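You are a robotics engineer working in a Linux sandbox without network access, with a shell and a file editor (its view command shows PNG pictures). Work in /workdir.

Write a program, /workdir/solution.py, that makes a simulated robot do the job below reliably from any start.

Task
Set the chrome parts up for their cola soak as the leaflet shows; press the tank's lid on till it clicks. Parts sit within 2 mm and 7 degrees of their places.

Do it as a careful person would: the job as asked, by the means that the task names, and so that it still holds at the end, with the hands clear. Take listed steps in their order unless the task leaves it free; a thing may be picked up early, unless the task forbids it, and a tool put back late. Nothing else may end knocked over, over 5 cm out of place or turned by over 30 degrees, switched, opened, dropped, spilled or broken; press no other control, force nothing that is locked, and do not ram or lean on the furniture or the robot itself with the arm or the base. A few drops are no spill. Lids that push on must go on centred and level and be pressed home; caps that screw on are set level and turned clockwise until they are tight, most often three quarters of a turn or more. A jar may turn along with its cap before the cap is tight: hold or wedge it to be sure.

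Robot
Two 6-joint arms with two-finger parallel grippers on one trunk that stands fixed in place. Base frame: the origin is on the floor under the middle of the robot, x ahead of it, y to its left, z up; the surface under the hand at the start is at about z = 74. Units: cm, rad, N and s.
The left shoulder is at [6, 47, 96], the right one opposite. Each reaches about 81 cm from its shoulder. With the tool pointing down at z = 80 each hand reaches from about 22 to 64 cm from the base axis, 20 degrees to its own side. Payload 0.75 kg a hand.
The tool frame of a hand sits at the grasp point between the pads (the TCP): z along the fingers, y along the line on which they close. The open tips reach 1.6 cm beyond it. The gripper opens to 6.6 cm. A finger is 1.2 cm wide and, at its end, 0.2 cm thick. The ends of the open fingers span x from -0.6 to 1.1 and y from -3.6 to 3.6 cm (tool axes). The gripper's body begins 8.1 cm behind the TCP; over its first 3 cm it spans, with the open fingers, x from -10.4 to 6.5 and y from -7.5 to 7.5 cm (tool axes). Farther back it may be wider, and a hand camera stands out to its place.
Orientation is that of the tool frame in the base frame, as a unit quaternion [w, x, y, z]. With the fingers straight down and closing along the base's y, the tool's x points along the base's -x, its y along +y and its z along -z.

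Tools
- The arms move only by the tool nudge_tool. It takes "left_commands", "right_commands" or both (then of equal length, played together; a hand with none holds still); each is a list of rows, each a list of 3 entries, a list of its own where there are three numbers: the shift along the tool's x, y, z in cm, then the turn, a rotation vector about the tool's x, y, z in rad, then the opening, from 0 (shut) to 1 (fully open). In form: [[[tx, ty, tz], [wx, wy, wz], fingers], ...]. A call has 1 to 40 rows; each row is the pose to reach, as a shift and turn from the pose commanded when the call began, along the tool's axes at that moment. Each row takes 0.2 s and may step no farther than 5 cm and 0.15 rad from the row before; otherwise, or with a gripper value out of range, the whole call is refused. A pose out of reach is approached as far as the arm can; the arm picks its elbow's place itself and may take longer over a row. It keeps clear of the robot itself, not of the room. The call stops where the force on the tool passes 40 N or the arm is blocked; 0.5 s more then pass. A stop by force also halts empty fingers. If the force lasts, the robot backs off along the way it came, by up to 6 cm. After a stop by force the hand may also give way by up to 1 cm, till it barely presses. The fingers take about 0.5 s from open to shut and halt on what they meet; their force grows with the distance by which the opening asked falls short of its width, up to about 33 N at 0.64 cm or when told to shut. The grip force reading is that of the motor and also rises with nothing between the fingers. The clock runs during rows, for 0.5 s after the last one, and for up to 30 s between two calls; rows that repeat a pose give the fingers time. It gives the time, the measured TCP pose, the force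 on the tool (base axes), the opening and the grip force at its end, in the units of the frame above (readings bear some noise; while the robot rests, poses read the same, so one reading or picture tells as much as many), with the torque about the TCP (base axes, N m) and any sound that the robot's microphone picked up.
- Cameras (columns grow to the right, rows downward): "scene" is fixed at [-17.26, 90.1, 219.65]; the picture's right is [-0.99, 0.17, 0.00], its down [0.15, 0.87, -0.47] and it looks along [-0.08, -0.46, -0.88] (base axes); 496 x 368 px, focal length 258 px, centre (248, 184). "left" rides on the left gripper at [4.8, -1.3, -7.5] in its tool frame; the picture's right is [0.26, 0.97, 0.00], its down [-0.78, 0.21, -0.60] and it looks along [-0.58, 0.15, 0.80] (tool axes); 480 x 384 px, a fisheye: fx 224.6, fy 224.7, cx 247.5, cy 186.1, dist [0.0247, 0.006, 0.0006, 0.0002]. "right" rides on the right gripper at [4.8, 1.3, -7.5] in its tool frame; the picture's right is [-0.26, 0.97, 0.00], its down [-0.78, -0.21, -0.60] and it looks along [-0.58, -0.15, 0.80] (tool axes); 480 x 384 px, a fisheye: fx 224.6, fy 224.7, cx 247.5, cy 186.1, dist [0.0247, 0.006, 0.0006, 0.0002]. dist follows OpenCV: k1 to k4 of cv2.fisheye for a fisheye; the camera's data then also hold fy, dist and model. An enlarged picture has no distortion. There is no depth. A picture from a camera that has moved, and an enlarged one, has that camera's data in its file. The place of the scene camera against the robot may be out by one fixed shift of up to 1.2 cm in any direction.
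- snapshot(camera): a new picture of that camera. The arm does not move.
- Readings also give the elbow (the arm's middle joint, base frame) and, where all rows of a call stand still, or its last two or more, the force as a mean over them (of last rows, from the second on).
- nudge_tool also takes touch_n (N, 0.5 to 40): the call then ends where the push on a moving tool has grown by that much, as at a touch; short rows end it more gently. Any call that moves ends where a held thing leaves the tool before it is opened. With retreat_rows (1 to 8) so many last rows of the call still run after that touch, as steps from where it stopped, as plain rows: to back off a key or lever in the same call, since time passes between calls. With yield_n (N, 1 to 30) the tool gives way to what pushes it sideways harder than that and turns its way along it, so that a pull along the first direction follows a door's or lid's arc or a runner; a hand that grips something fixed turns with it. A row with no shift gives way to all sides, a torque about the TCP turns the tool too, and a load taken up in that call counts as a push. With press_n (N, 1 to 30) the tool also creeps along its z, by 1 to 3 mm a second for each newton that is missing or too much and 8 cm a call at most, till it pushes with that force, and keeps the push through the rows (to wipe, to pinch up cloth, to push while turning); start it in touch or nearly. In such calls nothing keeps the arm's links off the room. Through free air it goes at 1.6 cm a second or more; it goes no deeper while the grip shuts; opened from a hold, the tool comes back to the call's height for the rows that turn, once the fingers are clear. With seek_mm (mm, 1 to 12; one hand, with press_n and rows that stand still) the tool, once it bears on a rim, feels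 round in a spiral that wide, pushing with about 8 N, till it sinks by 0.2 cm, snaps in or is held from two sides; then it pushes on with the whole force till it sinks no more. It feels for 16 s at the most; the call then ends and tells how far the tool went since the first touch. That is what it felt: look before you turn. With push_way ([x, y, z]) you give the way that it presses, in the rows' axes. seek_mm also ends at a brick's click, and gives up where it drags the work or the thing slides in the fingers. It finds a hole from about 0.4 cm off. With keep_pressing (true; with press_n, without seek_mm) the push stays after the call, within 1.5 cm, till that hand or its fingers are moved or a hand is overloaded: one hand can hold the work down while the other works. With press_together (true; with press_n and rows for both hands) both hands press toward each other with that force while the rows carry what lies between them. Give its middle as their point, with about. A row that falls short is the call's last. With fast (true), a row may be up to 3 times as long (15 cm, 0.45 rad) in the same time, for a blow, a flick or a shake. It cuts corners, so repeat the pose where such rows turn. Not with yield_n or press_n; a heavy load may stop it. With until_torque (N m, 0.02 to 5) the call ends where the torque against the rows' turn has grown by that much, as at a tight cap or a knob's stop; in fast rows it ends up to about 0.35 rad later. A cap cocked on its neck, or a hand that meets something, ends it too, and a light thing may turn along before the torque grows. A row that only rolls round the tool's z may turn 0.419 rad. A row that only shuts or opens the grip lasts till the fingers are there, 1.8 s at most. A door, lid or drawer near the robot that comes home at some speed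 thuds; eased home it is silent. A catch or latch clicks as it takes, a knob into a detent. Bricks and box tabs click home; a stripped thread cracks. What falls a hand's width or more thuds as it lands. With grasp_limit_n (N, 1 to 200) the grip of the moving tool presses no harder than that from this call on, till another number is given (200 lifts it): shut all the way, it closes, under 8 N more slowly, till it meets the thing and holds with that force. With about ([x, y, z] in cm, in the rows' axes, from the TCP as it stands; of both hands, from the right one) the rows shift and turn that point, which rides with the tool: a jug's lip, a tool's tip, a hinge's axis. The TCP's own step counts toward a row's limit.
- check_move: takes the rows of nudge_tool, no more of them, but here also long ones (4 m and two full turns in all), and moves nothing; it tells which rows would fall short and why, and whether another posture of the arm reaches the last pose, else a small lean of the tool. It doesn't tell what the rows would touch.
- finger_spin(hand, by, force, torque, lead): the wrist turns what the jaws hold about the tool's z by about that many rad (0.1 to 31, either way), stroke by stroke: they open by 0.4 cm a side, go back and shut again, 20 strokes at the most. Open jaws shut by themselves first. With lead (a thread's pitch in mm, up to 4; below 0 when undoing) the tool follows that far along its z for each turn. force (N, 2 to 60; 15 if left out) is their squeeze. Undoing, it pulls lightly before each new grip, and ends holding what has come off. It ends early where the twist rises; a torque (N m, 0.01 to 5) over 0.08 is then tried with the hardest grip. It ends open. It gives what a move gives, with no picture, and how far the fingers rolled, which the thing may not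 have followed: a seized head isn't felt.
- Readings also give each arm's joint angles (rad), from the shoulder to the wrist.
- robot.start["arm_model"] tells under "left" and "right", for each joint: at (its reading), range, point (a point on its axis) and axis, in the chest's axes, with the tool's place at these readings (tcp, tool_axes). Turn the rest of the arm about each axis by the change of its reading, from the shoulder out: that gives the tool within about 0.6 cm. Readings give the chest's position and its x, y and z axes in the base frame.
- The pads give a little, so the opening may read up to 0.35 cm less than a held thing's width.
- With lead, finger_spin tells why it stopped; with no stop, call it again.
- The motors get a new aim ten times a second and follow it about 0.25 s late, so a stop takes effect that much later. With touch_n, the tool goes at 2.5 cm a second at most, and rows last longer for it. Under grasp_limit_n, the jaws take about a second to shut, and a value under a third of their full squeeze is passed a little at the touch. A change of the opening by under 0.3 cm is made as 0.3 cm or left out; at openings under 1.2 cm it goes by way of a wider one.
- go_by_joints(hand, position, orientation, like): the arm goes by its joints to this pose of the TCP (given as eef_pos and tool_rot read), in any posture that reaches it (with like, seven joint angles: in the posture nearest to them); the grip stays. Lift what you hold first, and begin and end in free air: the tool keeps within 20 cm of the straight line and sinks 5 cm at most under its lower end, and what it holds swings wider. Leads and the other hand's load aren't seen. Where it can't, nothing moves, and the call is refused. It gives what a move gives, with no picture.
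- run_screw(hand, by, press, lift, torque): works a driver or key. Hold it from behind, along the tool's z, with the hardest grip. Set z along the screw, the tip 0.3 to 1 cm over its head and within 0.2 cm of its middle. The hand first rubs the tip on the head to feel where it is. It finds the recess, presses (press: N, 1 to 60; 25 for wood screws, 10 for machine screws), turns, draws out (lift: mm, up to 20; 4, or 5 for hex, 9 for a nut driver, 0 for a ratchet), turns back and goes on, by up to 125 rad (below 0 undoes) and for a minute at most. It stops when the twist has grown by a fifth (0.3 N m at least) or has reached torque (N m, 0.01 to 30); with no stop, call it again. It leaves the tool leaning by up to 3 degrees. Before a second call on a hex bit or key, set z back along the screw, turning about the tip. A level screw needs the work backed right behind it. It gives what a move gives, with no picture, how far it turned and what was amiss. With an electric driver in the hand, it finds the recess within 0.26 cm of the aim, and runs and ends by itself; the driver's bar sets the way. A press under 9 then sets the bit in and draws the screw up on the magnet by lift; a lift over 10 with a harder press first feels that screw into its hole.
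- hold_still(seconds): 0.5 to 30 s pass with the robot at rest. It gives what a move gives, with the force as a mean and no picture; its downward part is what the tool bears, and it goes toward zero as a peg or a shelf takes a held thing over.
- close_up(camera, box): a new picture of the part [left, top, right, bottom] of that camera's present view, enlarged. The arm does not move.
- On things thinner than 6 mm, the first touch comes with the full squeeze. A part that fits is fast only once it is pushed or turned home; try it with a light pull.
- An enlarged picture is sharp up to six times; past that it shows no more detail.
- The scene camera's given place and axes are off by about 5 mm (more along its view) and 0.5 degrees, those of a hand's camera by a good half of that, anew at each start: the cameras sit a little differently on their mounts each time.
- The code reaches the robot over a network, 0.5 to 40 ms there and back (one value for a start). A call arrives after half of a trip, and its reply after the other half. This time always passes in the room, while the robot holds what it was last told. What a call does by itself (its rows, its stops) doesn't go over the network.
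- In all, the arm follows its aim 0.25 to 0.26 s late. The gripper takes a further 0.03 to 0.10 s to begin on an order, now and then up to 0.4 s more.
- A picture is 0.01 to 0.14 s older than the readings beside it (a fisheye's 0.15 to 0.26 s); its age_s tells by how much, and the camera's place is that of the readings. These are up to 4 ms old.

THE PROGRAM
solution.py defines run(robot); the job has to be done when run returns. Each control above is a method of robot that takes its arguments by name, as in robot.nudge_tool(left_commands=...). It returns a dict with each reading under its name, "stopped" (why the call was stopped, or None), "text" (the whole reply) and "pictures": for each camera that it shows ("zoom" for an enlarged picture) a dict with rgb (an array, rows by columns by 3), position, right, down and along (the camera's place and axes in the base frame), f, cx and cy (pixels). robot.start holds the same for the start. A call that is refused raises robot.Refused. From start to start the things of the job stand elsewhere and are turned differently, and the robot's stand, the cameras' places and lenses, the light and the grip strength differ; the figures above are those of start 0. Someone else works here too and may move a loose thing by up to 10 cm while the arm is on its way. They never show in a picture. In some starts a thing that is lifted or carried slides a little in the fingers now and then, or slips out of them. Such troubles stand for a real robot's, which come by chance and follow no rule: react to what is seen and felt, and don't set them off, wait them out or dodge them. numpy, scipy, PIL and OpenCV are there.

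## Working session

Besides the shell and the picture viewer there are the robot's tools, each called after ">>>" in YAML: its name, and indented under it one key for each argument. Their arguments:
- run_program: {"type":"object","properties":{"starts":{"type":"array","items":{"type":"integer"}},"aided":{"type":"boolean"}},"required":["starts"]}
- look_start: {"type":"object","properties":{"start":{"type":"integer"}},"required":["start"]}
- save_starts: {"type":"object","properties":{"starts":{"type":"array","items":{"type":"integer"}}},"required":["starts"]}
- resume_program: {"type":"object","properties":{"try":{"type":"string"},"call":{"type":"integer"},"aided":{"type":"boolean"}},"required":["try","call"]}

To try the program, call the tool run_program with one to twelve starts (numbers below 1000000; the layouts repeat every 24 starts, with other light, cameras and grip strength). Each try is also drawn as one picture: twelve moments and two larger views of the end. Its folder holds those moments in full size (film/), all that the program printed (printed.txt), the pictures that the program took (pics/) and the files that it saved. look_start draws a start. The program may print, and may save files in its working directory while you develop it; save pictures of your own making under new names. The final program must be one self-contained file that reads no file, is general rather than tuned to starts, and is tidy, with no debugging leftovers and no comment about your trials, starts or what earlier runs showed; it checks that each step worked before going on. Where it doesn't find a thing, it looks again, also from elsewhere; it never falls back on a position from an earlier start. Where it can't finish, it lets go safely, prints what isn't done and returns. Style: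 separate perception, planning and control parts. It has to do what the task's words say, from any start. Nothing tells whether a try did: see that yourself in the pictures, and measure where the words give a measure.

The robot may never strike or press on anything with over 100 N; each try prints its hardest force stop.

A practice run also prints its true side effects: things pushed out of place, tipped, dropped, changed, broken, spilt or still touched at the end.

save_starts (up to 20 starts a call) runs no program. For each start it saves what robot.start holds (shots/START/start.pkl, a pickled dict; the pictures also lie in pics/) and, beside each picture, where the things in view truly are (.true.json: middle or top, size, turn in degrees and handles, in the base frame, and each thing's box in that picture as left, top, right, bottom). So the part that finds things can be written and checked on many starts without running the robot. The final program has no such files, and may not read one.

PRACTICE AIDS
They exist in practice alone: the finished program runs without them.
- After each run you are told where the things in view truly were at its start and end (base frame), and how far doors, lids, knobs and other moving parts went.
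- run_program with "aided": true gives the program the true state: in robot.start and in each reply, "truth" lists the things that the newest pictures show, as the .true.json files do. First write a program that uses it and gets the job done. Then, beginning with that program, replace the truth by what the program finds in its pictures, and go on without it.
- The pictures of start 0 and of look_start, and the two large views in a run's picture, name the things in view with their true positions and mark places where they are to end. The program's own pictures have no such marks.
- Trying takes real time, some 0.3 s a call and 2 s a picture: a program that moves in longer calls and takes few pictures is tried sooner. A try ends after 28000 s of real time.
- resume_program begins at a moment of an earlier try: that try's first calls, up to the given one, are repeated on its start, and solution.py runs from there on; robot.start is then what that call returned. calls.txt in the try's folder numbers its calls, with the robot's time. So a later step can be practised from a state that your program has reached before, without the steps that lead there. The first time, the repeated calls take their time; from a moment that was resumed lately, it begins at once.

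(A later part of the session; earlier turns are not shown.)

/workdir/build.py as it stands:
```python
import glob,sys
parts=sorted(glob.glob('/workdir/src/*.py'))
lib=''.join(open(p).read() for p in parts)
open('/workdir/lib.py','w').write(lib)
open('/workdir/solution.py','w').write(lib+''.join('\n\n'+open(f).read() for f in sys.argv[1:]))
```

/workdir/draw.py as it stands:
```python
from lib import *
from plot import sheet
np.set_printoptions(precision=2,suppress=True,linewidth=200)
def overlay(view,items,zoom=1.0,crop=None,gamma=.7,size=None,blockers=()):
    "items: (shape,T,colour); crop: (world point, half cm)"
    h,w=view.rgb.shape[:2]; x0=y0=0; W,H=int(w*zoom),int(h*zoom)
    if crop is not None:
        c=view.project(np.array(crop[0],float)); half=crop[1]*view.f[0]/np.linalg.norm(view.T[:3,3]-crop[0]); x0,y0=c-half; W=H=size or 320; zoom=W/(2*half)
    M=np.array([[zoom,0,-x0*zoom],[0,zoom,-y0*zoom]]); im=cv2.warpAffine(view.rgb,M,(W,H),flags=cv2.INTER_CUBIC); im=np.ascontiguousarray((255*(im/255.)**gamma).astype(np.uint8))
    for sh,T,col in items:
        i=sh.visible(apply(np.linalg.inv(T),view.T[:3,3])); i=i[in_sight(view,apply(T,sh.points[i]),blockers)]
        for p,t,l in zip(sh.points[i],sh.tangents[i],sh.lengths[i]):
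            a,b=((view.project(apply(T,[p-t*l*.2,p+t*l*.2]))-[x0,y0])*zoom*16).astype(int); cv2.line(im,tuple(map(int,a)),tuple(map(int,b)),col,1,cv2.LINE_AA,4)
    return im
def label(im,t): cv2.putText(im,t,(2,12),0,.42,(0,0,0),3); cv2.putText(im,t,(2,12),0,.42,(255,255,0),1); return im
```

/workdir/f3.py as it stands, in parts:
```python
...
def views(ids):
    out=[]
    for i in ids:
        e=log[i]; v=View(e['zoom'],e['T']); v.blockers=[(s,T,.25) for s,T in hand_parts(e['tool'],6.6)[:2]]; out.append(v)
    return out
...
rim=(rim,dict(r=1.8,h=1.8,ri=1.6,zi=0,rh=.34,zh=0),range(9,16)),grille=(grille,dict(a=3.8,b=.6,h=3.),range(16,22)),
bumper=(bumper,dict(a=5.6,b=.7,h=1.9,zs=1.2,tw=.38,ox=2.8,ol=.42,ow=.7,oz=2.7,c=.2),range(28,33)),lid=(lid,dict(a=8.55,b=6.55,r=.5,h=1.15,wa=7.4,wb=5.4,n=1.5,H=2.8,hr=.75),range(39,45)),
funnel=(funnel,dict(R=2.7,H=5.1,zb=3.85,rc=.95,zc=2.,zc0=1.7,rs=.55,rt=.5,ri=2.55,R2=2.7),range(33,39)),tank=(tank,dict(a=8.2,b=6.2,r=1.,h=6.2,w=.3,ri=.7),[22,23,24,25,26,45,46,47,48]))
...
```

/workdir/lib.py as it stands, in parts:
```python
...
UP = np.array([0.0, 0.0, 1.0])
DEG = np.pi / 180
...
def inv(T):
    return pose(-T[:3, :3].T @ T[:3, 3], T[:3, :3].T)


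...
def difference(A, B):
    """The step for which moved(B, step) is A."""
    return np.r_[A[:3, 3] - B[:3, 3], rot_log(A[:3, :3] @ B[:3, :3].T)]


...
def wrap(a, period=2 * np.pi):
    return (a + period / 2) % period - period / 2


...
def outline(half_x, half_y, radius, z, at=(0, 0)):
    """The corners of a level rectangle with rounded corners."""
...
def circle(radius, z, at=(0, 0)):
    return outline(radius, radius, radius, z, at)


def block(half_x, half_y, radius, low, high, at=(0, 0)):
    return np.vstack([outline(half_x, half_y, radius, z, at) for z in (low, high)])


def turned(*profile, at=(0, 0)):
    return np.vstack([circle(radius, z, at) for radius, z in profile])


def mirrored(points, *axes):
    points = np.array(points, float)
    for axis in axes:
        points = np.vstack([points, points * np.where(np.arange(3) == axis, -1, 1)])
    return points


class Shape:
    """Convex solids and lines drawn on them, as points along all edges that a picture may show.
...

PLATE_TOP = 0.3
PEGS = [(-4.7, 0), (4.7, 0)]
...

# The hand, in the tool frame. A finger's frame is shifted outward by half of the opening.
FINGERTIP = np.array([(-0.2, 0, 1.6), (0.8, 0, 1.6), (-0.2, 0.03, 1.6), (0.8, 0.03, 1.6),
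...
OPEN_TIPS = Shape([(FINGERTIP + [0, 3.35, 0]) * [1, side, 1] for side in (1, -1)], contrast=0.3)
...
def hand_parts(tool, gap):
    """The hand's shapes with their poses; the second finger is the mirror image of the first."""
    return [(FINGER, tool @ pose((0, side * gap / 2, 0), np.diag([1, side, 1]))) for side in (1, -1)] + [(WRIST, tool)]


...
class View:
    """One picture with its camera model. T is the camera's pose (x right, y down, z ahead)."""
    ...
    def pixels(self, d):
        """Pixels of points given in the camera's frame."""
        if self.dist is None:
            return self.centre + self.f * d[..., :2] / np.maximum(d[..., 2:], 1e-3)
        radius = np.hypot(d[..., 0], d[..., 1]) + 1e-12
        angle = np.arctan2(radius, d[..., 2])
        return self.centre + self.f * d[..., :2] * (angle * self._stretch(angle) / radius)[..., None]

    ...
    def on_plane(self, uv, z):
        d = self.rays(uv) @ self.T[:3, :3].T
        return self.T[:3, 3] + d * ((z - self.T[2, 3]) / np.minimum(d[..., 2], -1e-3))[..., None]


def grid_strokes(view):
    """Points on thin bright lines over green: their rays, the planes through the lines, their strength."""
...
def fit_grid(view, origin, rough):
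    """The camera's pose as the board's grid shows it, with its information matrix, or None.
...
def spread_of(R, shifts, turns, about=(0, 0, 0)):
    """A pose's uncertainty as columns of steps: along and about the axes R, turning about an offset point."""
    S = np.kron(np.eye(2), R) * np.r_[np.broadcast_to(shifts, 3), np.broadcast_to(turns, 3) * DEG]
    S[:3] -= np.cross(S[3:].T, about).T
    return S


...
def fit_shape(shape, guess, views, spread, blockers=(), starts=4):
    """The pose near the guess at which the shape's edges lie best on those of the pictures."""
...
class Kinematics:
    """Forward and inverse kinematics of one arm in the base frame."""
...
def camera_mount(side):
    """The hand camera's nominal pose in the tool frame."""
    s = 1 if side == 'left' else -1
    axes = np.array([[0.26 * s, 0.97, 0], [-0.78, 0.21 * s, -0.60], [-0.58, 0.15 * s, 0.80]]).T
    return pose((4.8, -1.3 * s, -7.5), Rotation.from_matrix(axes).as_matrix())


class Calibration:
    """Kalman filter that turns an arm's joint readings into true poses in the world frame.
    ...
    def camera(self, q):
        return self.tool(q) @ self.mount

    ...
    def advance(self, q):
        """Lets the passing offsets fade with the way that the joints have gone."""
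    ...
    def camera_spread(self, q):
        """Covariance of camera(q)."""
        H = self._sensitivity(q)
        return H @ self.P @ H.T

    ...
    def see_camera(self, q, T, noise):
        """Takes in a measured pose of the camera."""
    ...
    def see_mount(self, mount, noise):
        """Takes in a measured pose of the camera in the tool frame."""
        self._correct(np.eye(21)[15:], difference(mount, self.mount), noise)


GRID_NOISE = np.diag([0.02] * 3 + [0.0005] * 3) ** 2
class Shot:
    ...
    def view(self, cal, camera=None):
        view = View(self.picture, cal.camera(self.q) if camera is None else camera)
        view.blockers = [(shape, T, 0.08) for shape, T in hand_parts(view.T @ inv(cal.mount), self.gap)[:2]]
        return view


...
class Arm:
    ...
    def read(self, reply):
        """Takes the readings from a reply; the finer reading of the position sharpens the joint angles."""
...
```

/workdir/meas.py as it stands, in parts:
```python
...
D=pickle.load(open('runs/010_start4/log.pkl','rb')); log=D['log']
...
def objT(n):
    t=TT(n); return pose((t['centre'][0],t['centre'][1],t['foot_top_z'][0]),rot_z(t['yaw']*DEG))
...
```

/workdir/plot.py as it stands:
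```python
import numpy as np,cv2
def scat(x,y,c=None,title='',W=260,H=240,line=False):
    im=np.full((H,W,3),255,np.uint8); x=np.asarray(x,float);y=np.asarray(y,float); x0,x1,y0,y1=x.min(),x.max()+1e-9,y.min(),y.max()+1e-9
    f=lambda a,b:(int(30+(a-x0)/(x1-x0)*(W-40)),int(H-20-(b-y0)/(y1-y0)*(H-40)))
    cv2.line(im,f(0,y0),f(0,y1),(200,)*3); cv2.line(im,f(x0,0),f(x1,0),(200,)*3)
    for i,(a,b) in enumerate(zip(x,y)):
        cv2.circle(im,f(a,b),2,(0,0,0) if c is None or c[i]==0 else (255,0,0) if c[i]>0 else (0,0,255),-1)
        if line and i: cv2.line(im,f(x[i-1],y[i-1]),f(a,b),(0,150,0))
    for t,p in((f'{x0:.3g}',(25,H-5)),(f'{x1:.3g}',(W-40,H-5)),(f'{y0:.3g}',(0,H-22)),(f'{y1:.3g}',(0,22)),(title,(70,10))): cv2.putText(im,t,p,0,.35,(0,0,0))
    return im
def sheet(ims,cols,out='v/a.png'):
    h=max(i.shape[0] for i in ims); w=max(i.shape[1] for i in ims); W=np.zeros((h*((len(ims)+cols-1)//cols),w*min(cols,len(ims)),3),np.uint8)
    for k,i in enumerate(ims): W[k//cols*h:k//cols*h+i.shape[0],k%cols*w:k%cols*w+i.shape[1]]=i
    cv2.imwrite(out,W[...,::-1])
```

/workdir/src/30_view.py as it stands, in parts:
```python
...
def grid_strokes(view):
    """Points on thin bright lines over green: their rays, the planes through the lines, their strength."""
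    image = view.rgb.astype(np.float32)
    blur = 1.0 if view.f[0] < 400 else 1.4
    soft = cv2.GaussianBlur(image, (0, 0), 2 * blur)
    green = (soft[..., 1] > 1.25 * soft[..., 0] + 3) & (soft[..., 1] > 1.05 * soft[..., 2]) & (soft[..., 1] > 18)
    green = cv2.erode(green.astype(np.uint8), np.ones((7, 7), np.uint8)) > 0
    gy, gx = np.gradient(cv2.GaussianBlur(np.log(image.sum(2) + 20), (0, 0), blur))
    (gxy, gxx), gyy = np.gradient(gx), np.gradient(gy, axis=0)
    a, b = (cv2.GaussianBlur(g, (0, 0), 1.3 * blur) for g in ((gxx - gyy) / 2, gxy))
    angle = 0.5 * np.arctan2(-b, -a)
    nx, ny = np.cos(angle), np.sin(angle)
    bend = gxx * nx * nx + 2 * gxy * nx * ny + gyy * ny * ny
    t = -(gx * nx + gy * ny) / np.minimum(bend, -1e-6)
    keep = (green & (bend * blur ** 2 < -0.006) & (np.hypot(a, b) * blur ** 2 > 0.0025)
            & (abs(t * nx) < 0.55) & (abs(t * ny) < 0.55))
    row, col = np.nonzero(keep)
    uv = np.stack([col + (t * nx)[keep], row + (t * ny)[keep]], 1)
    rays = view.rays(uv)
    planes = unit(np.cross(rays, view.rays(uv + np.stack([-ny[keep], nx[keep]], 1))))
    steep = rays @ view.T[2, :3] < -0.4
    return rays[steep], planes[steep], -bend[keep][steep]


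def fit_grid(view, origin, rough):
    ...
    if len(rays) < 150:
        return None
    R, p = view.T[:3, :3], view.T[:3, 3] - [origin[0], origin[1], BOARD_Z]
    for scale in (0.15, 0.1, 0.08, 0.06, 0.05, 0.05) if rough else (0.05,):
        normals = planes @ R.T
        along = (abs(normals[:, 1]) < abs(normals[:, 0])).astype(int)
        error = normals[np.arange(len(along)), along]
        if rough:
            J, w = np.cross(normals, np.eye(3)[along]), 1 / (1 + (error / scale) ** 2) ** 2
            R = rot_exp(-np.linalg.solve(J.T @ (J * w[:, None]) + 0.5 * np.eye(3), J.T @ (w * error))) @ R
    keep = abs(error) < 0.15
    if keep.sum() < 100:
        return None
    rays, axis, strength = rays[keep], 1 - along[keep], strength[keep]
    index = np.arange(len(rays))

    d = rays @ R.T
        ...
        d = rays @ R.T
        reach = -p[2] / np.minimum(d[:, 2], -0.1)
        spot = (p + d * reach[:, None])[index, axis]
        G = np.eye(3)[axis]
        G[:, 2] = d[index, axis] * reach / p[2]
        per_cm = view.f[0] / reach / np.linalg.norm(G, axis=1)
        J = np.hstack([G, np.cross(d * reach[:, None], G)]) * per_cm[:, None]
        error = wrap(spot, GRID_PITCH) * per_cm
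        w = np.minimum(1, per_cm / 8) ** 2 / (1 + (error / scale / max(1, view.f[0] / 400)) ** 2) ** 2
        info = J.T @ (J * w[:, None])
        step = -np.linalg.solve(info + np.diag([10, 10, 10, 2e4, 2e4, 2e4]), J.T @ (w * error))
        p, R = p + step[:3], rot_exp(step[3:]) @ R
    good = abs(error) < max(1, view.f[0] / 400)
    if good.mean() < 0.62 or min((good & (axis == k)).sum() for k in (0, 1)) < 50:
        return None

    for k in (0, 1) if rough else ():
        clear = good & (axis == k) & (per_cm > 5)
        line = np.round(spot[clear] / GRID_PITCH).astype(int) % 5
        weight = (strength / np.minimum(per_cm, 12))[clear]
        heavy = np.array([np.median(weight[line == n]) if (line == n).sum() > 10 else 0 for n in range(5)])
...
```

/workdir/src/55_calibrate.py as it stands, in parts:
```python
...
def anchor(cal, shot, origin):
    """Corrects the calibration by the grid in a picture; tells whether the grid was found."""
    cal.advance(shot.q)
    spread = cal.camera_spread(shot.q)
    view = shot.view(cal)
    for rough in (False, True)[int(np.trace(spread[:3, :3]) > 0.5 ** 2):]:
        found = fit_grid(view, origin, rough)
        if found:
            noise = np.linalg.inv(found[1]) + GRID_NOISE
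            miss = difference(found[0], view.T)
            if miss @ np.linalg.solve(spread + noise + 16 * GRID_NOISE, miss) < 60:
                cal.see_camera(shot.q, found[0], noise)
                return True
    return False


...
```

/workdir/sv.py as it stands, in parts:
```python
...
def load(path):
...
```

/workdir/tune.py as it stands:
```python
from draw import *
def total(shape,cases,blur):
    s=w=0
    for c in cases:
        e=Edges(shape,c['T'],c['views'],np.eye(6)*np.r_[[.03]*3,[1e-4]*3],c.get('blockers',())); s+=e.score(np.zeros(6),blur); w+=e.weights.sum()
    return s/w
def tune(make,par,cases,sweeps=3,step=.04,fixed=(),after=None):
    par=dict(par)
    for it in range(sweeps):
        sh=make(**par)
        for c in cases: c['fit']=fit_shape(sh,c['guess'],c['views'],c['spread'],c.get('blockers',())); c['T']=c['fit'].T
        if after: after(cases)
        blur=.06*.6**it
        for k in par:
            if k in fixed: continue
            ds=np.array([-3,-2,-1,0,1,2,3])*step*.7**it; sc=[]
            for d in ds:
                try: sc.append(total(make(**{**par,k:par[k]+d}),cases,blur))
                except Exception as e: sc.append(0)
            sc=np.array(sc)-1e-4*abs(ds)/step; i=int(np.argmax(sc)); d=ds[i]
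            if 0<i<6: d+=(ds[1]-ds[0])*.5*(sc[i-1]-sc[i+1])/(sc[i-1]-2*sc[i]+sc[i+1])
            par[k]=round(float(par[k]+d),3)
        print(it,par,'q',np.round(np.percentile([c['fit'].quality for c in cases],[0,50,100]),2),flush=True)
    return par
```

View /workdir/v/a.png

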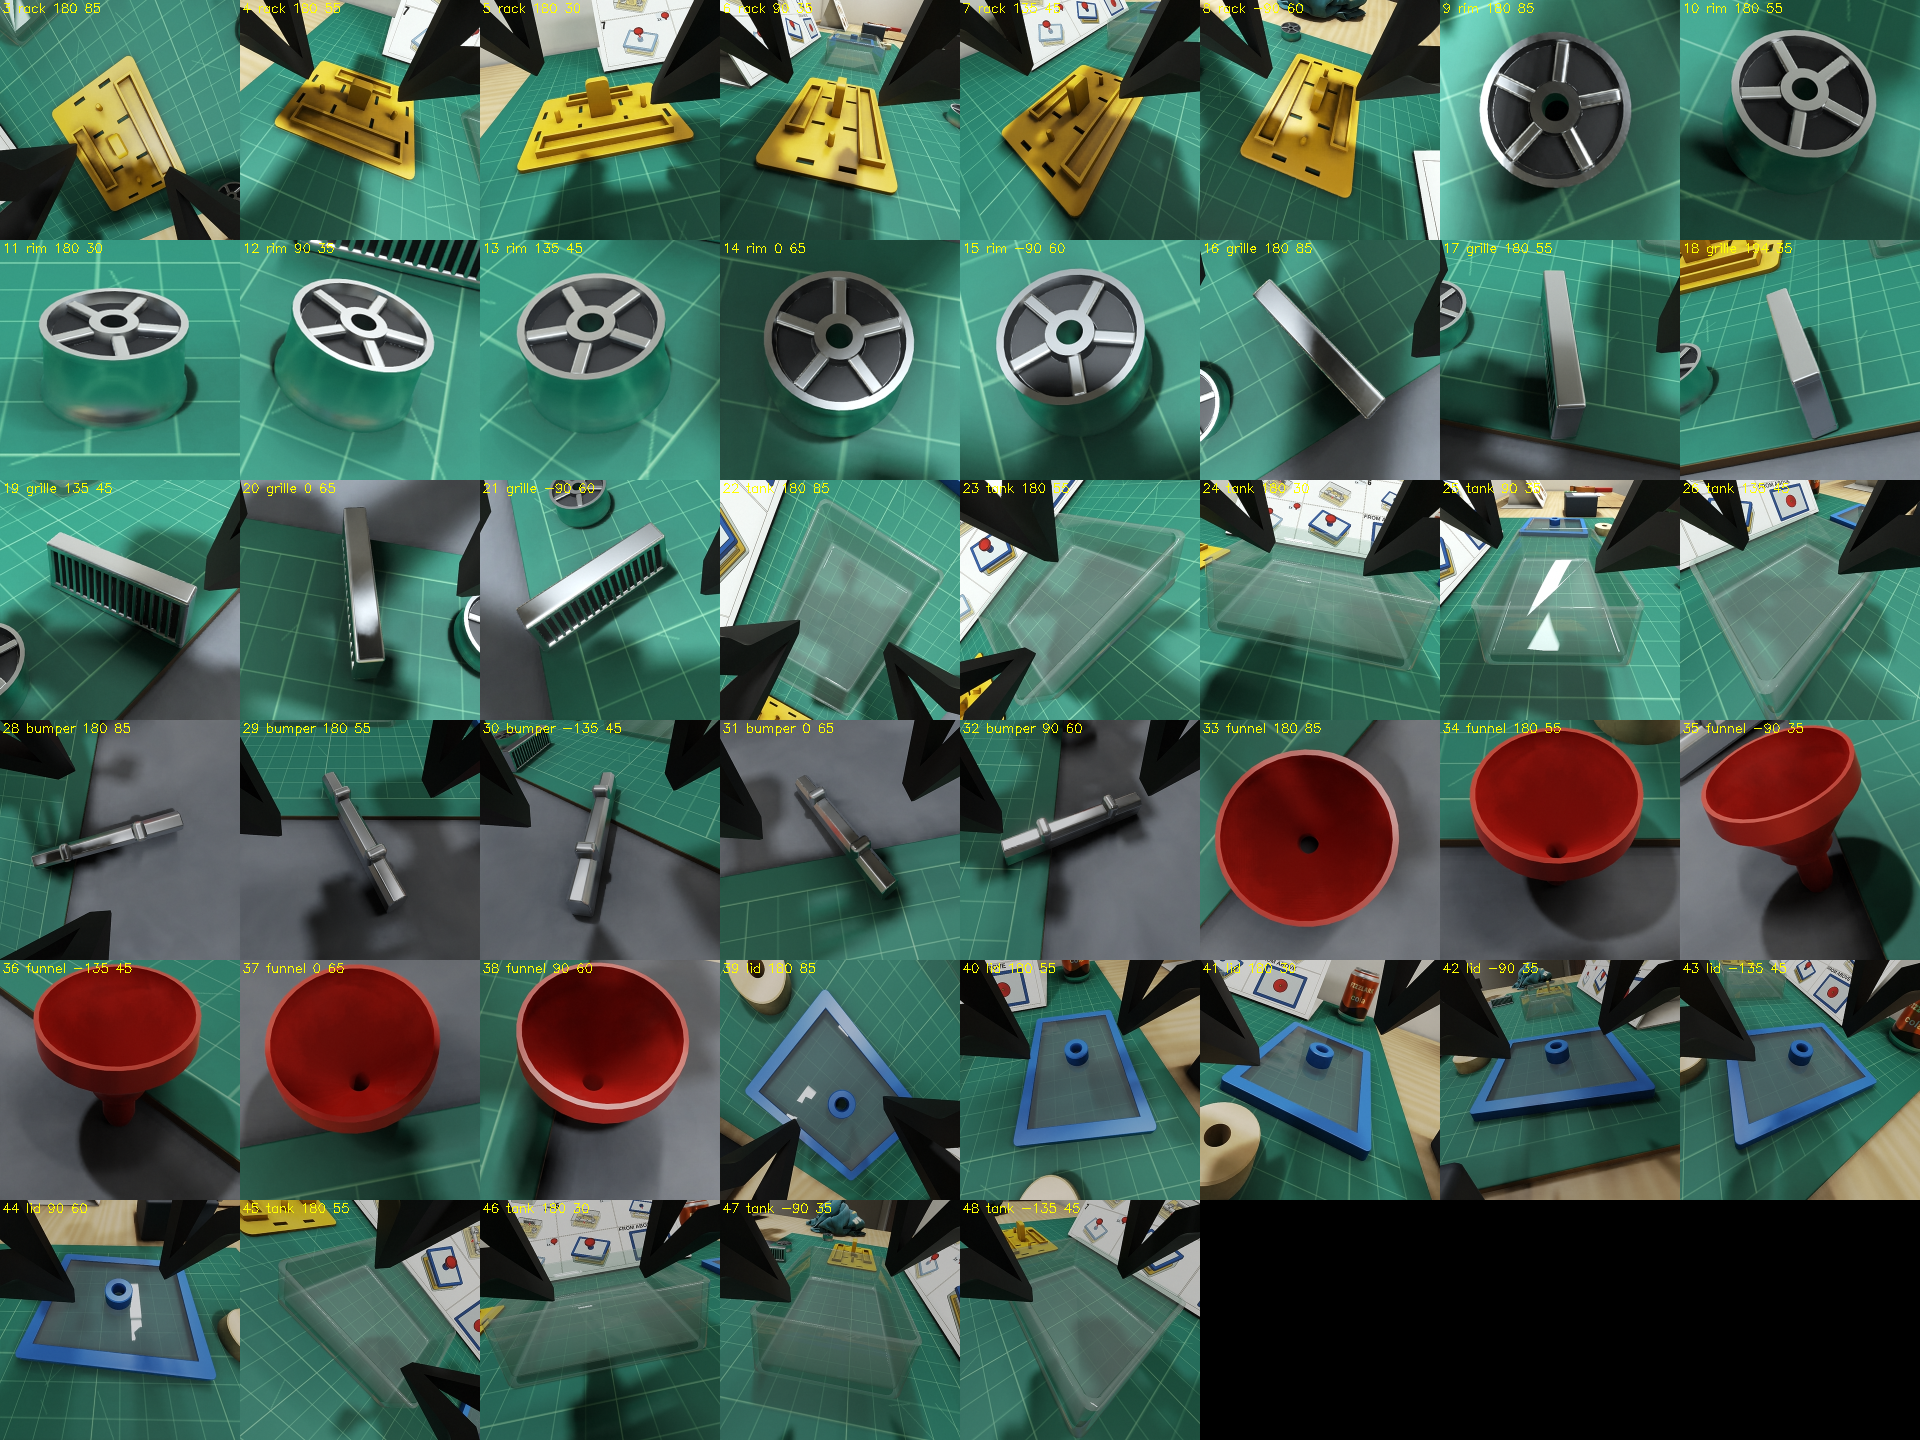

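```bash
cd /workdir && rm -f v/a.png && python3 -c "
import cv2,numpy as np
from plot import sheet
ims=[cv2.imread(f'runs/004_start0/pics/00{i}_zoom.png')[...,::-1] for i in range(4,10)]
sheet(ims,3)"
```

```text
(no output)
```

View /workdir/v/a.png

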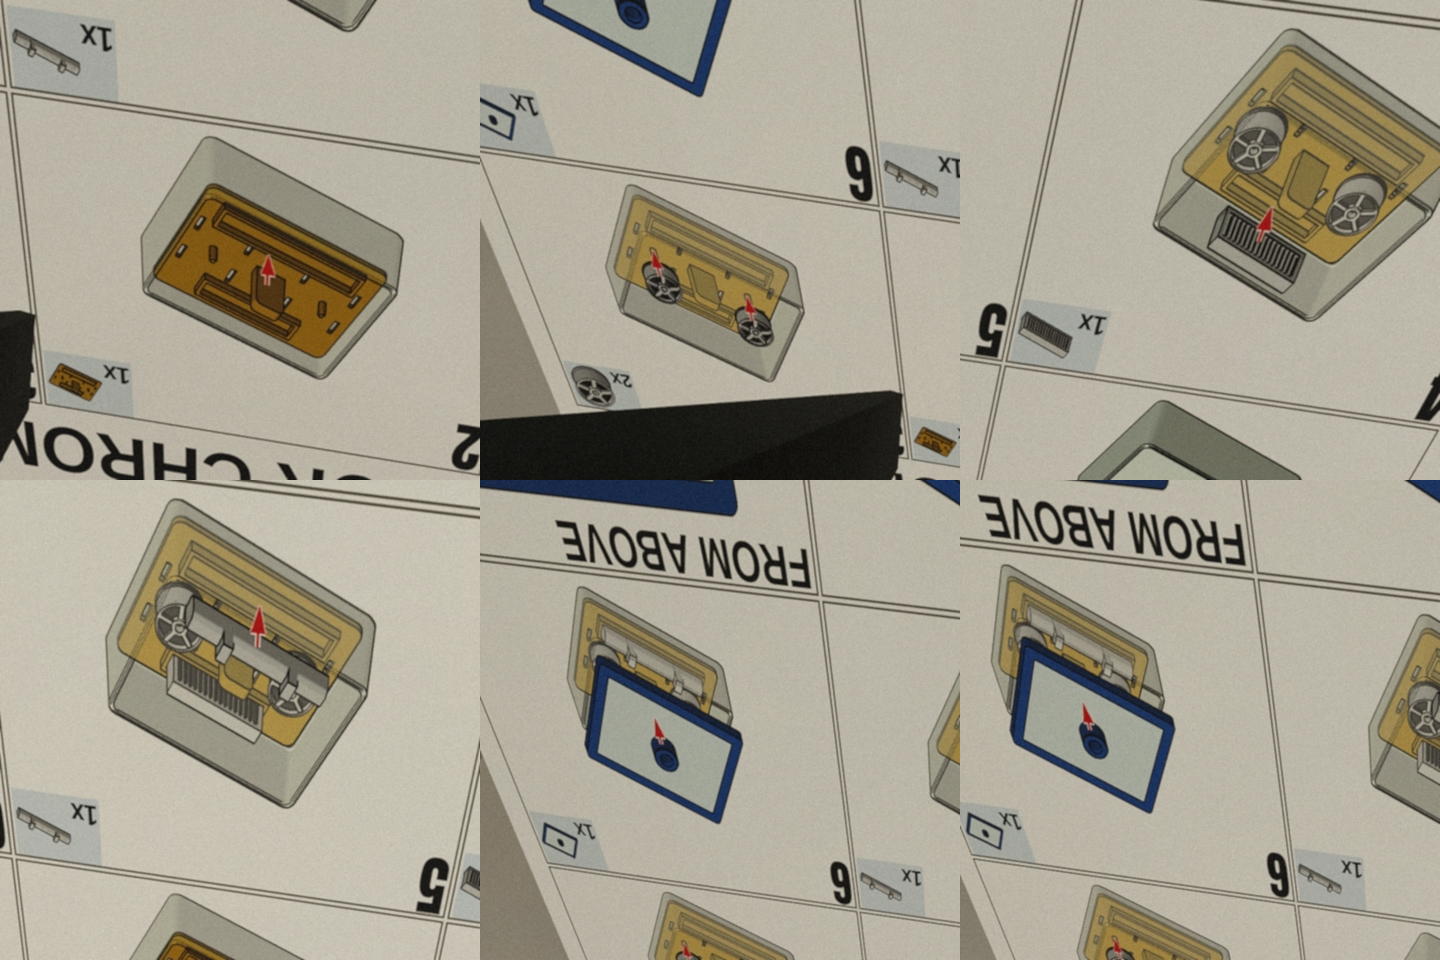

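```bash
cd /workdir && python3 - <<'E'
import re
s=open('src/20_shapes.py').read()
a=s.index('PLATE_TOP = 0.3'); b=s.index('# The hand, in the tool frame')
s=s[:a]+'''PLATE_TOP, SLOT_TOP, PEG_TOP = 0.4, 1.03, 1.8
TANK_FLOOR, TANK_TOP = 0.3, 6.2
PEGS = [(-4.7, 0), (4.7, 0)]
GRILLE_SLOT, BUMPER_SLOT = (0, 3.6), (0, -3.6)

RACK = Shape([block(7.5, 5.5, 0.75, 0, PLATE_TOP), block(1.2, 0.5, 0.5, PLATE_TOP, 4.6),
              block(4.14, 0.95, 0, PLATE_TOP, SLOT_TOP, GRILLE_SLOT),
              block(5.94, 1.04, 0, PLATE_TOP, SLOT_TOP, BUMPER_SLOT)]
             + [turned((0.3, PLATE_TOP), (0.3, 1.6), (0.19, PEG_TOP), at=peg) for peg in PEGS],
             [(outline(3.88, 0.68, 0, SLOT_TOP, GRILLE_SLOT), UP), (outline(5.68, 0.78, 0, SLOT_TOP, BUMPER_SLOT), UP)]
             + [(outline(0.2, 0.7, 0, PLATE_TOP, (x, y)), UP) for x in (-6.6, -2.4, 2.4, 6.6) for y in (-1.7, 1.7)])
RIM = Shape([turned((1.8, 0), (1.8, 1.8))], [(circle(radius, 1.8), UP) for radius in (1.615, 0.33)])
GRILLE = Shape([block(3.79, 0.59, 0, 0, 2.98)])
BUMPER = Shape([mirrored([(5.6, 0.7, 0), (5.6, 0.7, 1.0), (5.6, 0.39, 1.98)], 0, 1)]
               + [mirrored([(0.38, 0.7, 1.0), (0.38, 0.7, 2.5), (0.2, 0.5, 2.68)], 0, 1) + [x, 0, 0]
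                  for x in (-2.75, 2.75)])
LID = Shape([block(8.55, 6.55, 0.45, 0, 1.12), turned((1.5, 1.12), (1.5, 2.78))],
            [(outline(7.42, 5.42, 0, 1.12), UP), (circle(0.78, 2.78), UP)], spacing=0.4)
FUNNEL = Shape([turned((0.97, 2.1), (2.7, 4.0), (2.7, 5.1)), turned((0.97, 1.7), (0.97, 2.1)),
                turned((0.49, 0), (0.65, 1.7))], [(circle(2.54, 5.1), UP)])
STAND = Shape([turned((2.4, 0), (2.4, 2.0))], [(circle(0.75, 2.0), UP)])
TANK = Shape([], [(outline(8.18, 6.18, 0.8, 6.18), None), (outline(7.86, 5.86, 0.55, 6.18), None)],
             spacing=0.4, contrast=0.06)
TANK_WALLS = Shape([block(8.2, 0.16, 0, 0, TANK_TOP, (0, y)) for y in (-6.03, 6.03)]
                   + [block(0.16, 6.2, 0, 0, TANK_TOP, (x, 0)) for x in (-8.03, 8.03)])

'''+s[b:]
open('src/20_shapes.py','w').write(s)
E
python3 build.py && cat > g1.py <<'E'
from draw import *
import lib,pickle
from meas import log,objT,D
print(log[3].keys(), D.keys())
st=pickle.load(open('shots/4/start.pkl','rb'))
print(st['arm_model']['left']['range'], Kinematics(st['arm_model']['left'],np.array([0,0,96.])).__dict__)
E
python3 g1.py; cat dev_meas.py | head -60
```

```text
dict_keys(['side', 'tag', 'wide', 'T', 'grid', 'q', 'pre', 'tool', 'opening', 'zoom']) dict_keys(['log', 'truth'])
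[[-3.05433, 3.05433], [-1.81514, 1.22173], [0.0, 0.0], [0.03491, 3.10669], [-3.05433, 3.05433], [-1.8326, 2.19911], [-3.05433, 3.05433]] {'shoulder': array([ 6., 47., 96.]), 'upper': np.float64(30.58551454528761), 'fore': np.float64(30.006510960123304), 'hand': np.float64(19.97260373611813), 'bend': np.float64(0.19589315328376894), 'sign': np.float64(-1.0), 'limits': array([[-3.05,  3.05],
       [-1.82,  1.22],
       [ 0.03,  3.11],
       [-3.05,  3.05],
       [-1.83,  2.2 ],
       [-3.05,  3.05]])}
import pickle
LOG=[]
def TT(r,name): return [t for t in r['truth'] if t['name'].endswith(name)]
def shot(arm,origin,rough=False,target=None,half=None,tag=''):
    arm.read(arm.robot.hold_still(seconds=.5))
    pic=arm.robot.snapshot(camera=arm.side)['pictures'][arm.side]; v=View(pic,arm.cal.camera(arm.q)); pre=v.T
    g=fit_grid(v,origin,rough)
    if g: arm.cal.see_camera(arm.q,g[0],np.linalg.inv(g[1])*1.0+np.diag([.02]*3+[.0005]*3)**2); v.T=arm.cal.camera(arm.q)
    e=dict(side=arm.side,tag=tag,wide=pic,T=v.T,grid=g,q=arm.q,pre=pre,tool=arm.tool,opening=arm.opening)
    if target is not None:
        u,w=v.project(target); h=min(half*v.f[0]/np.linalg.norm(v.T[:3,3]-target),min(u,w,480-u,384-w))
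        e['zoom']=arm.robot.close_up(camera=arm.side,box=[int(u-h),int(w-h),int(u+h),int(w+h)])['pictures']['zoom']
    LOG.append(e); return v
def lookpose(arm,target,az,el,dist,up=15):
    "camera at target+dist*(az,el); cheapest roll"
    d=-np.array([np.cos(el*DEG)*np.cos(az*DEG),np.cos(el*DEG)*np.sin(az*DEG),np.sin(el*DEG)]); best=None
    x=unit(np.cross(d,[0.01,0,1.])); R0=np.stack([x,np.cross(d,x),d],1)
    for r in np.arange(0,360,10)*DEG:
        T=pose(target-d*dist,R0@rot_z(r)@rot_x(-up*DEG))@inv(arm.cal.mount); q=arm.cal.joints(T)
        low=apply(T,[[0,4,1.6],[0,-4,1.6],[0,7.5,-7.5],[0,-7.5,-7.5],[-10.5,0,-9],[6,0,-7]])
        if q[2]<.55 or not .3<q[4]<2.1 or abs(q[3])>1.6 or abs(q[5])>2.9 or low[:,2].min()<81.5 or low[:,0].max()>69 or low[:,0].min()<22: continue
        c=abs(q[3])+.2*abs(q[5])+tilt_of(T@pose(rotation=rot_x(np.pi)))
        if best is None or c<best[0]: best=c,T
def run(robot):
    L,R=Arm(robot,'left'),Arm(robot,'right'); s=robot.start; yc=TT(s,'tank')[0]['centre'][1]; O=(39.8,yc); errs=[]
    D=rot_y(np.pi)
    for a,g in((L,1),(R,-1)): a.swing(pose((30,32*g,102),rot_z(-g*.5)@D)); shot(a,O,True)
    for a,g,names in((L,1,('rack','rim','grille','tank')),(R,-1,('bumper','funnel','lid','tank'))):
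        a.swing(pose((42,15*g,95),rot_z(-g*.7)@D)); shot(a,O,True)
        for n in names:
            t=TT(s,n)[-1]; c=np.array(t['centre']); size=max(t['size'])
            for az,el in ((180,85),(180,55),(180,30),(90*g,35),(135*g,45),(0,65),(-90*g,60)):
                if n in('grille','bumper') and el<40: az+=t['yaw']+90
                for dist in ((17,20,24,28) if size>12 else (15,18,22,26)):
                    T=lookpose(a,c,az,el,dist)
                    if T is not None: break
                if T is None: continue
                hi=max(a.tool[2,3],T[2,3],90)
                a.line(shifted(a.tool,[0,0,hi-a.tool[2,3]]),4); st=a.swing(shifted(T,[0,0,hi-T[2,3]])); st=st or a.line(T,3)
                e0=difference(T,a.tool)[:3]; e=[a.settle(T,.05,1) for k in range(4)]; errs.append([np.linalg.norm(e0)]+e)
                if st: print(n,az,el,st)
                shot(a,O,False,c,size*.62+.6,f'{n} {az:.0f} {el}')
        a.line(shifted(a.tool,[0,0,95-a.tool[2,3]]),4); a.swing(pose((28,35*g,102),rot_z(-g*.5)@D))
        print(a.lead*1000, np.degrees(a.cal.x[:6]), a.cal.x[12:18])
    print(np.round(np.percentile(errs,[50,80,100],axis=0),3))
    pickle.dump(dict(log=LOG,truth=s['truth']),open('log.pkl','wb'))
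```

```bash
cd /workdir && cat > g1.py <<'E'
from draw import *
import lib,pickle
from meas import log,objT,D
st=pickle.load(open('shots/4/start.pkl','rb')); O=(39.8,1.0)
G={}
for i,e in enumerate(log):
    v=View(e['wide'],e['T']); g=None
    for k in range(4):
        f=fit_grid(v,O,False)
        if f: g=f; v.T=f[0]
    G[i]=g
def scatter(Ts,tag):
    out=[]
    for n,sh,ids in(('rim',RIM,range(9,16)),('grille',GRILLE,range(16,22)),('funnel',FUNNEL,range(33,39)),('rack',RACK,range(3,9)),('lid',LID,range(39,45))):
        P=[]
        for i in ids:
            v=View(log[i]['zoom'],Ts[i]); v.blockers=[(s,T,.25) for s,T in hand_parts(log[i]['tool'],6.6)[:2]]
            f=fit_shape(sh,objT(n),[v],spread_of(np.eye(3),[.2,.2,.005],[.03,.03,1.5])); P.append(f.T[:2,3])
        P=np.array(P); out.append(f"{n} {np.round(np.linalg.norm(P-np.median(P,0),axis=1)*10,1)}")
    print(tag,*out)
scatter({i:e['T'] for i,e in enumerate(log)},'old')
scatter({i:G[i][0] if G[i] else e['T'] for i,e in enumerate(log)},'grid')
for k in (1,5,25):
    cal={s:Calibration(Kinematics(st['arm_model'][s],np.array([0,0,96.])),s) for s in('left','right')}; Ts={}; m=[]
    for s in cal:
        nom=inv(camera_mount(s)); tips=fit_shape(OPEN_TIPS,nom,[View(e['wide'],np.eye(4)) for e in log if e['side']==s][:6],spread_of(np.eye(3),.25,.3,-nom[:3,3])); cal[s].see_mount(inv(tips.T),np.diag([0.05]*3+[0.3*DEG]*3)**2)
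    for i,e in enumerate(log):
        c=cal[e['side']]; c.advance(e['q'])
        if G[i]:
            N=np.linalg.inv(G[i][1])/k+GRID_NOISE; d=difference(G[i][0],c.camera(e['q'])); m.append(d@np.linalg.solve(c.camera_spread(e['q'])+N,d)); c.see_camera(e['q'],G[i][0],N)
        Ts[i]=c.camera(e['q'])
    scatter(Ts,f'kf{k}'); print(np.round(m).astype(int))
E
python3 g1.py
```

```text
old rim [0.1 0.1 2.8 0.1 0.2 0.  0.1] grille [0.1 0.3 2.8 0.1 0.2 0.8] funnel [0.2 3.7 0.2 0.2 0.2 0.3] rack [0.2 0.  0.1 0.  0.1 0.2] lid [0.2 0.  0.  0.2 0.1 0.2]
grid rim [0.1 0.1 2.2 0.1 0.2 0.  0.1] grille [0.1 0.4 2.7 0.1 0.2 0.7] funnel [0.1 5.2 0.1 0.2 0.4 0.3] rack [0.2 0.  0.1 0.  0.1 0.2] lid [0.2 0.  0.  0.2 0.1 0.2]
kf1 rim [0.1 0.  2.8 0.1 0.2 0.  0.1] grille [0.1 0.4 2.7 0.1 0.2 0.8] funnel [0.2 3.6 0.2 0.2 0.2 0.3] rack [0.2 0.  0.1 0.  0.1 0.2] lid [0.2 0.  0.  0.2 0.1 0.3]
[ 0  0 49  4  1  4  2  0  2  1  0 18  2  1  0  0  2  0 20  1  0  1  1  1  1  1  1  0  0 11 27  1  1  6 27  6  2  2  1  2  1  1  1  2  3  1  1  3  1]
kf5 rim [0.1 0.1 2.3 0.1 0.2 0.  0.1] grille [0.  0.3 2.7 0.  0.2 0.7] funnel [0.1 4.3 0.1 0.2 0.2 0.3] rack [0.2 0.  0.1 0.  0.  0.2] lid [0.2 0.  0.  0.2 0.1 0.3]
[ 0  0 85 11  4  6  3  1  3  1  1 45  3  1  0  0  2  0 28  1  1  2  1  1  1  1  2  0  0 15 40  2  2  8 55  9  3  3  2  3  2  4  1  2  5  2  2  5  2]
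kf25 rim [0.1 0.1 2.2 0.1 0.2 0.  0.1] grille [0.  0.3 2.6 0.  0.2 0.7] funnel [0.1 4.8 0.1 0.3 0.3 0.3] rack [0.2 0.  0.1 0.  0.  0.2] lid [0.2 0.  0.  0.2 0.1 0.3]
[  0   0 107  20   8   8   4   2   5   2   1  67   4   3   1   1   2   0  29   2   1   3   1   1   2   1   2   1   0  17  44   2   2   8  74  10   5   5   4   3   3   6   1   3   6   3   2   6   3]
```

```bash
cd /workdir && cat > g2.py <<'E'
from draw import *
from meas import log
O=np.array([39.8,1.0]); ims=[]
for i in (11,34):
    e=log[i]; v=View(e['wide'],e['T'])
    for k in range(4):
        f=fit_grid(v,O,False)
        if f: v.T=f[0]
    print(v.T[:3,3],difference(v.T,e['pre'])*np.r_[1,1,1,57,57,57])
    rays,planes,s=grid_strokes(v); uv=v.pixels(rays); P=v.on_plane(uv,74.6); n=planes@v.T[:3,:3].T; ax=(abs(n[:,1])>abs(n[:,0])).astype(int)
    err=wrap((P[:,:2]-O)[np.arange(len(P)),ax],2)
    im=cv2.resize(v.rgb,None,fx=2,fy=2,interpolation=cv2.INTER_CUBIC)
    for p,x in zip(uv,err): cv2.circle(im,(int(p[0]*2+.5),int(p[1]*2+.5)),0,(255,0,0) if x>.08 else (0,0,255) if x<-.08 else (255,255,0),-1)
    ims.append(im)
sheet(ims,2)
E
rm -f v/a.png; python3 g2.py
```

```text
[22.81 20.46 85.98] [-0.6   0.04 -0.52 -0.28 -1.62 -0.46]
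[ 25.71 -16.03  90.76] [-0.58  0.23 -0.51 -0.01 -1.57 -0.36]
```

View /workdir/v/a.png

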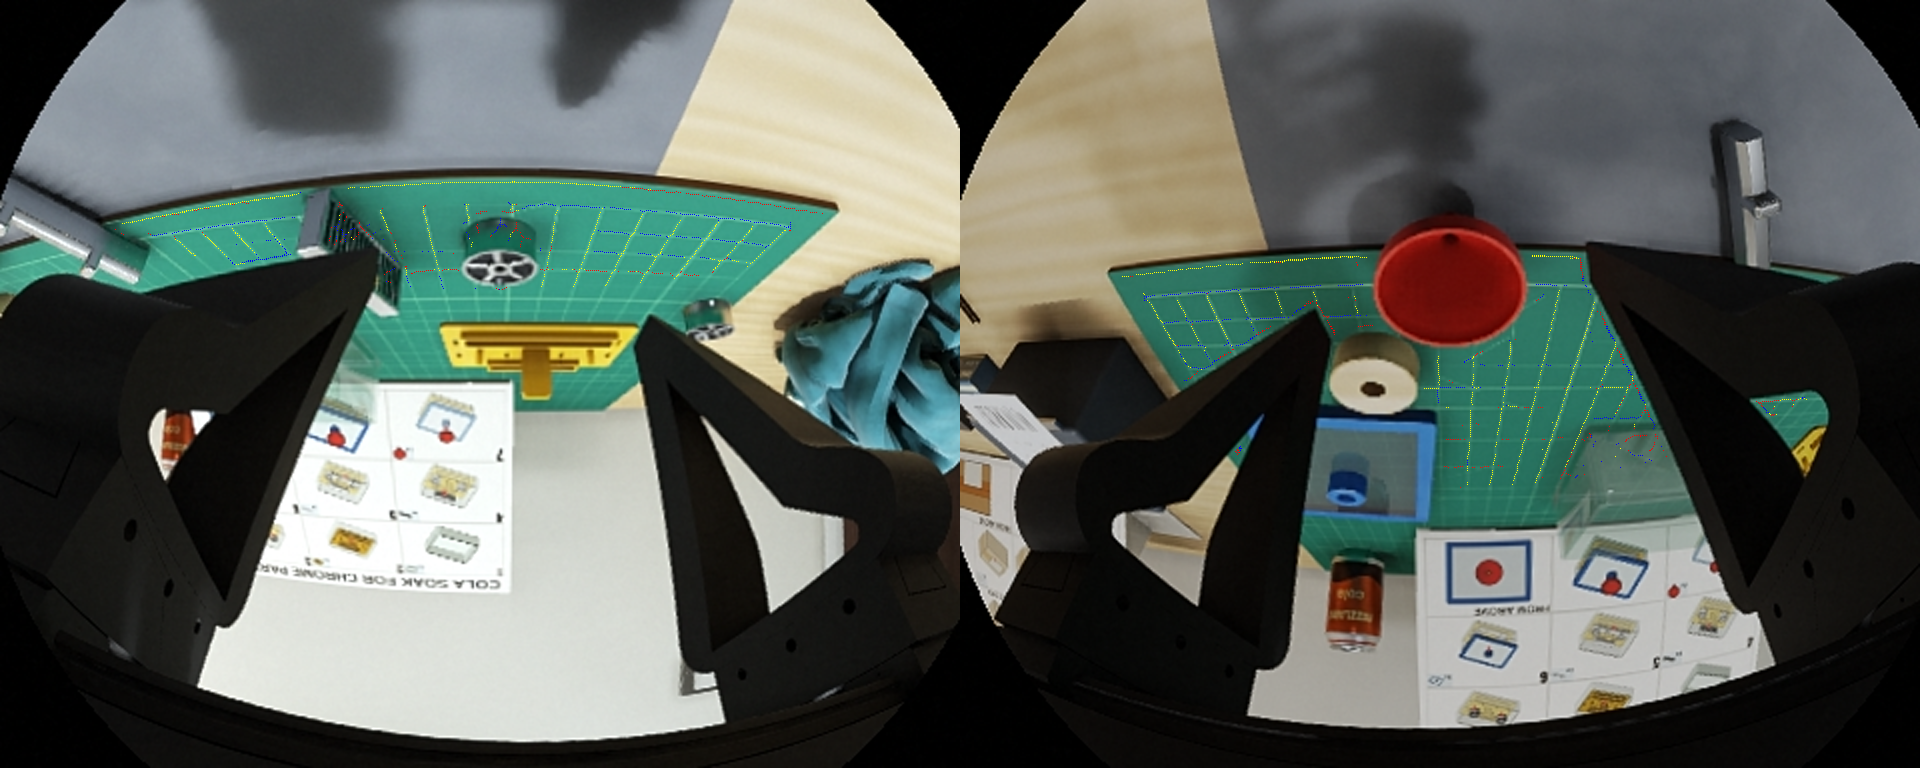

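```bash
cd /workdir && python3 - <<'E'
s=open('src/30_view.py').read()
old=s[s.index("    image = view.rgb.astype(np.float32)\n    blur"):s.index("    (gxy, gxx), gyy")]
new='''    image = view.rgb.astype(np.float32)
    soft = cv2.GaussianBlur(image, (0, 0), 2)
    green = (soft[..., 1] > 1.25 * soft[..., 0] + 3) & (soft[..., 1] > 1.05 * soft[..., 2]) & (soft[..., 1] > 18)
    green = cv2.erode(green.astype(np.uint8), np.ones((7, 7), np.uint8)) > 0
    light = cv2.GaussianBlur(np.log(image.sum(2) + 20), (0, 0), 1)
    green &= light - cv2.erode(light, np.ones((11, 11), np.uint8)) < 0.5  # sharp edges have a halo like a line
    gy, gx = np.gradient(light)
'''
s=s.replace(old,new).replace("1.3 * blur)","1.3)").replace("bend * blur ** 2 <","bend <").replace("np.hypot(a, b) * blur ** 2 >","np.hypot(a, b) >")
s=s.replace("error / scale / max(1, view.f[0] / 400)","error / scale").replace("abs(error) < max(1, view.f[0] / 400)","abs(error) < 1")
s=s.replace('''    keep = (green & (bend < -0.006) & (np.hypot(a, b) > 0.0025)
            & (abs(t * nx) < 0.55) & (abs(t * ny) < 0.55))''','''    keep = green & (bend < -0.006) & (np.hypot(a, b) > 0.0025) & (abs(t * nx) < 0.55) & (abs(t * ny) < 0.55)''')
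open('src/30_view.py','w').write(s)
E
python3 build.py; python3 g1.py
```

```text
old rim [0.1 0.1 2.8 0.1 0.2 0.  0.1] grille [0.1 0.3 2.8 0.1 0.2 0.8] funnel [0.2 3.7 0.2 0.2 0.2 0.3] rack [0.2 0.  0.1 0.  0.1 0.2] lid [0.2 0.  0.  0.2 0.1 0.2]
grid rim [0.  0.1 0.3 0.  0.1 0.1 0.2] grille [0.  0.3 0.2 0.1 0.2 0.8] funnel [0.3 0.2 0.  0.4 0.3 0.2] rack [0.2 0.  0.1 0.  0.1 0.2] lid [0.2 0.  0.  0.2 0.1 0.2]
kf1 rim [0.  0.1 0.3 0.1 0.1 0.1 0.2] grille [0.  0.3 0.3 0.1 0.2 0.8] funnel [0.3 0.1 0.1 0.4 0.3 0.2] rack [0.2 0.  0.1 0.  0.1 0.2] lid [0.2 0.  0.  0.2 0.1 0.2]
[ 0  0 48  4  1  4  2  0  2  1  1  1  2  1  0  0  1  0  1  0  0  0  1  0  0  0  1  0  0  1  2  2  0  1  1  1  1  2  0  0  0  0  0  1  1  0  0  2  0]
kf5 rim [0.  0.1 0.3 0.1 0.1 0.1 0.2] grille [0.  0.3 0.3 0.1 0.2 0.8] funnel [0.2 0.1 0.  0.4 0.2 0.3] rack [0.2 0.  0.1 0.  0.1 0.2] lid [0.2 0.  0.  0.2 0.1 0.3]
[ 0  0 84 10  4  6  3  1  3  1  0  2  2  1  1  0  1  0  2  1  0  0  1  0  0  1  1  0  0  1  3  2  0  1  2  1  1  2  1  0  0  0  1  1  2  0  0  4  1]
kf25 rim [0.  0.1 0.3 0.1 0.1 0.1 0.2] grille [0.  0.3 0.2 0.1 0.2 0.8] funnel [0.2 0.1 0.  0.4 0.2 0.3] rack [0.2 0.  0.1 0.  0.  0.2] lid [0.2 0.  0.  0.2 0.1 0.3]
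[  0   0 106  19   8   8   4   2   5   2   1   3   2   1   1   1   1   0   3   1   0   1   2   1   0   1   1   0   0   2   3   2   1   1   3   1   1   2   1   1   0   0   1   1   2   0   0   5   1]
```

```bash
cd /workdir && sed -i 's/noise = np.linalg.inv(found\[1\]) + GRID_NOISE/noise = np.linalg.inv(4 * found[1]) + GRID_NOISE/' src/55_calibrate.py && python3 build.py && python3 - <<'E'
s=open('f3.py').read()
s=s.replace("e=log[i]; v=View(e['zoom'],e['T']);","e=log[i]; w=View(e['wide'],e['T'])\n        for k in range(4): w.T=(fit_grid(w,(39.8,1.),False) or [w.T])[0]\n        v=View(e['zoom'],w.T);")
s=s.replace("h=1.9,zs=1.2,tw=.38,ox=2.8,ol=.42,ow=.7,oz=2.7,c=.2","h=2.0,zs=1.0,tw=.39,ox=2.8,ol=.38,ow=.7,oz=2.7,c=.2")
open('f3.py','w').write(s)
E
python3 f3.py bumper grille
```

```text
[[-0.89  0.45 -0.09 35.9 ]
 [-0.45 -0.89  0.01 -2.2 ]
 [-0.07  0.05  1.   74.44]
 [ 0.    0.    0.    1.  ]]
bumper
0 {'a': 5.504, 'b': 0.68, 'h': 1.953, 'zs': 1.21, 'tw': 0.385, 'ox': 2.717, 'ol': 0.385, 'ow': 0.648, 'oz': 2.622, 'c': 0.165} q [0.39 0.39 0.39]
1 {'a': 5.549, 'b': 0.659, 'h': 1.938, 'zs': 1.243, 'tw': 0.387, 'ox': 2.702, 'ol': 0.368, 'ow': 0.677, 'oz': 2.626, 'c': 0.173} q [0.43 0.43 0.43]
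0 {'a': 5.549, 'b': 0.651, 'h': 1.913, 'zs': 1.248, 'tw': 0.385, 'ox': 2.696, 'ol': 0.368, 'ow': 0.668, 'oz': 2.632, 'c': 0.175} q [0.45 0.45 0.45]
1 {'a': 5.563, 'b': 0.644, 'h': 1.897, 'zs': 1.25, 'tw': 0.386, 'ox': 2.7, 'ol': 0.37, 'ow': 0.686, 'oz': 2.612, 'c': 0.18} q [0.45 0.45 0.45]
2 {'a': 5.564, 'b': 0.642, 'h': 1.898, 'zs': 1.251, 'tw': 0.385, 'ox': 2.699, 'ol': 0.369, 'ow': 0.685, 'oz': 2.608, 'c': 0.172} q [0.46 0.46 0.46]
[ 0.14  0.01  0.05  0.44 -0.17 -0.51]
grille
0 {'a': 3.735, 'b': 0.569, 'h': 2.957} q [0.48 0.48 0.48]
1 {'a': 3.748, 'b': 0.569, 'h': 2.938} q [0.61 0.61 0.61]
2 {'a': 3.756, 'b': 0.57, 'h': 2.932} q [0.62 0.62 0.62]
[0.05 0.02 0.   0.02 0.01 0.21]
```

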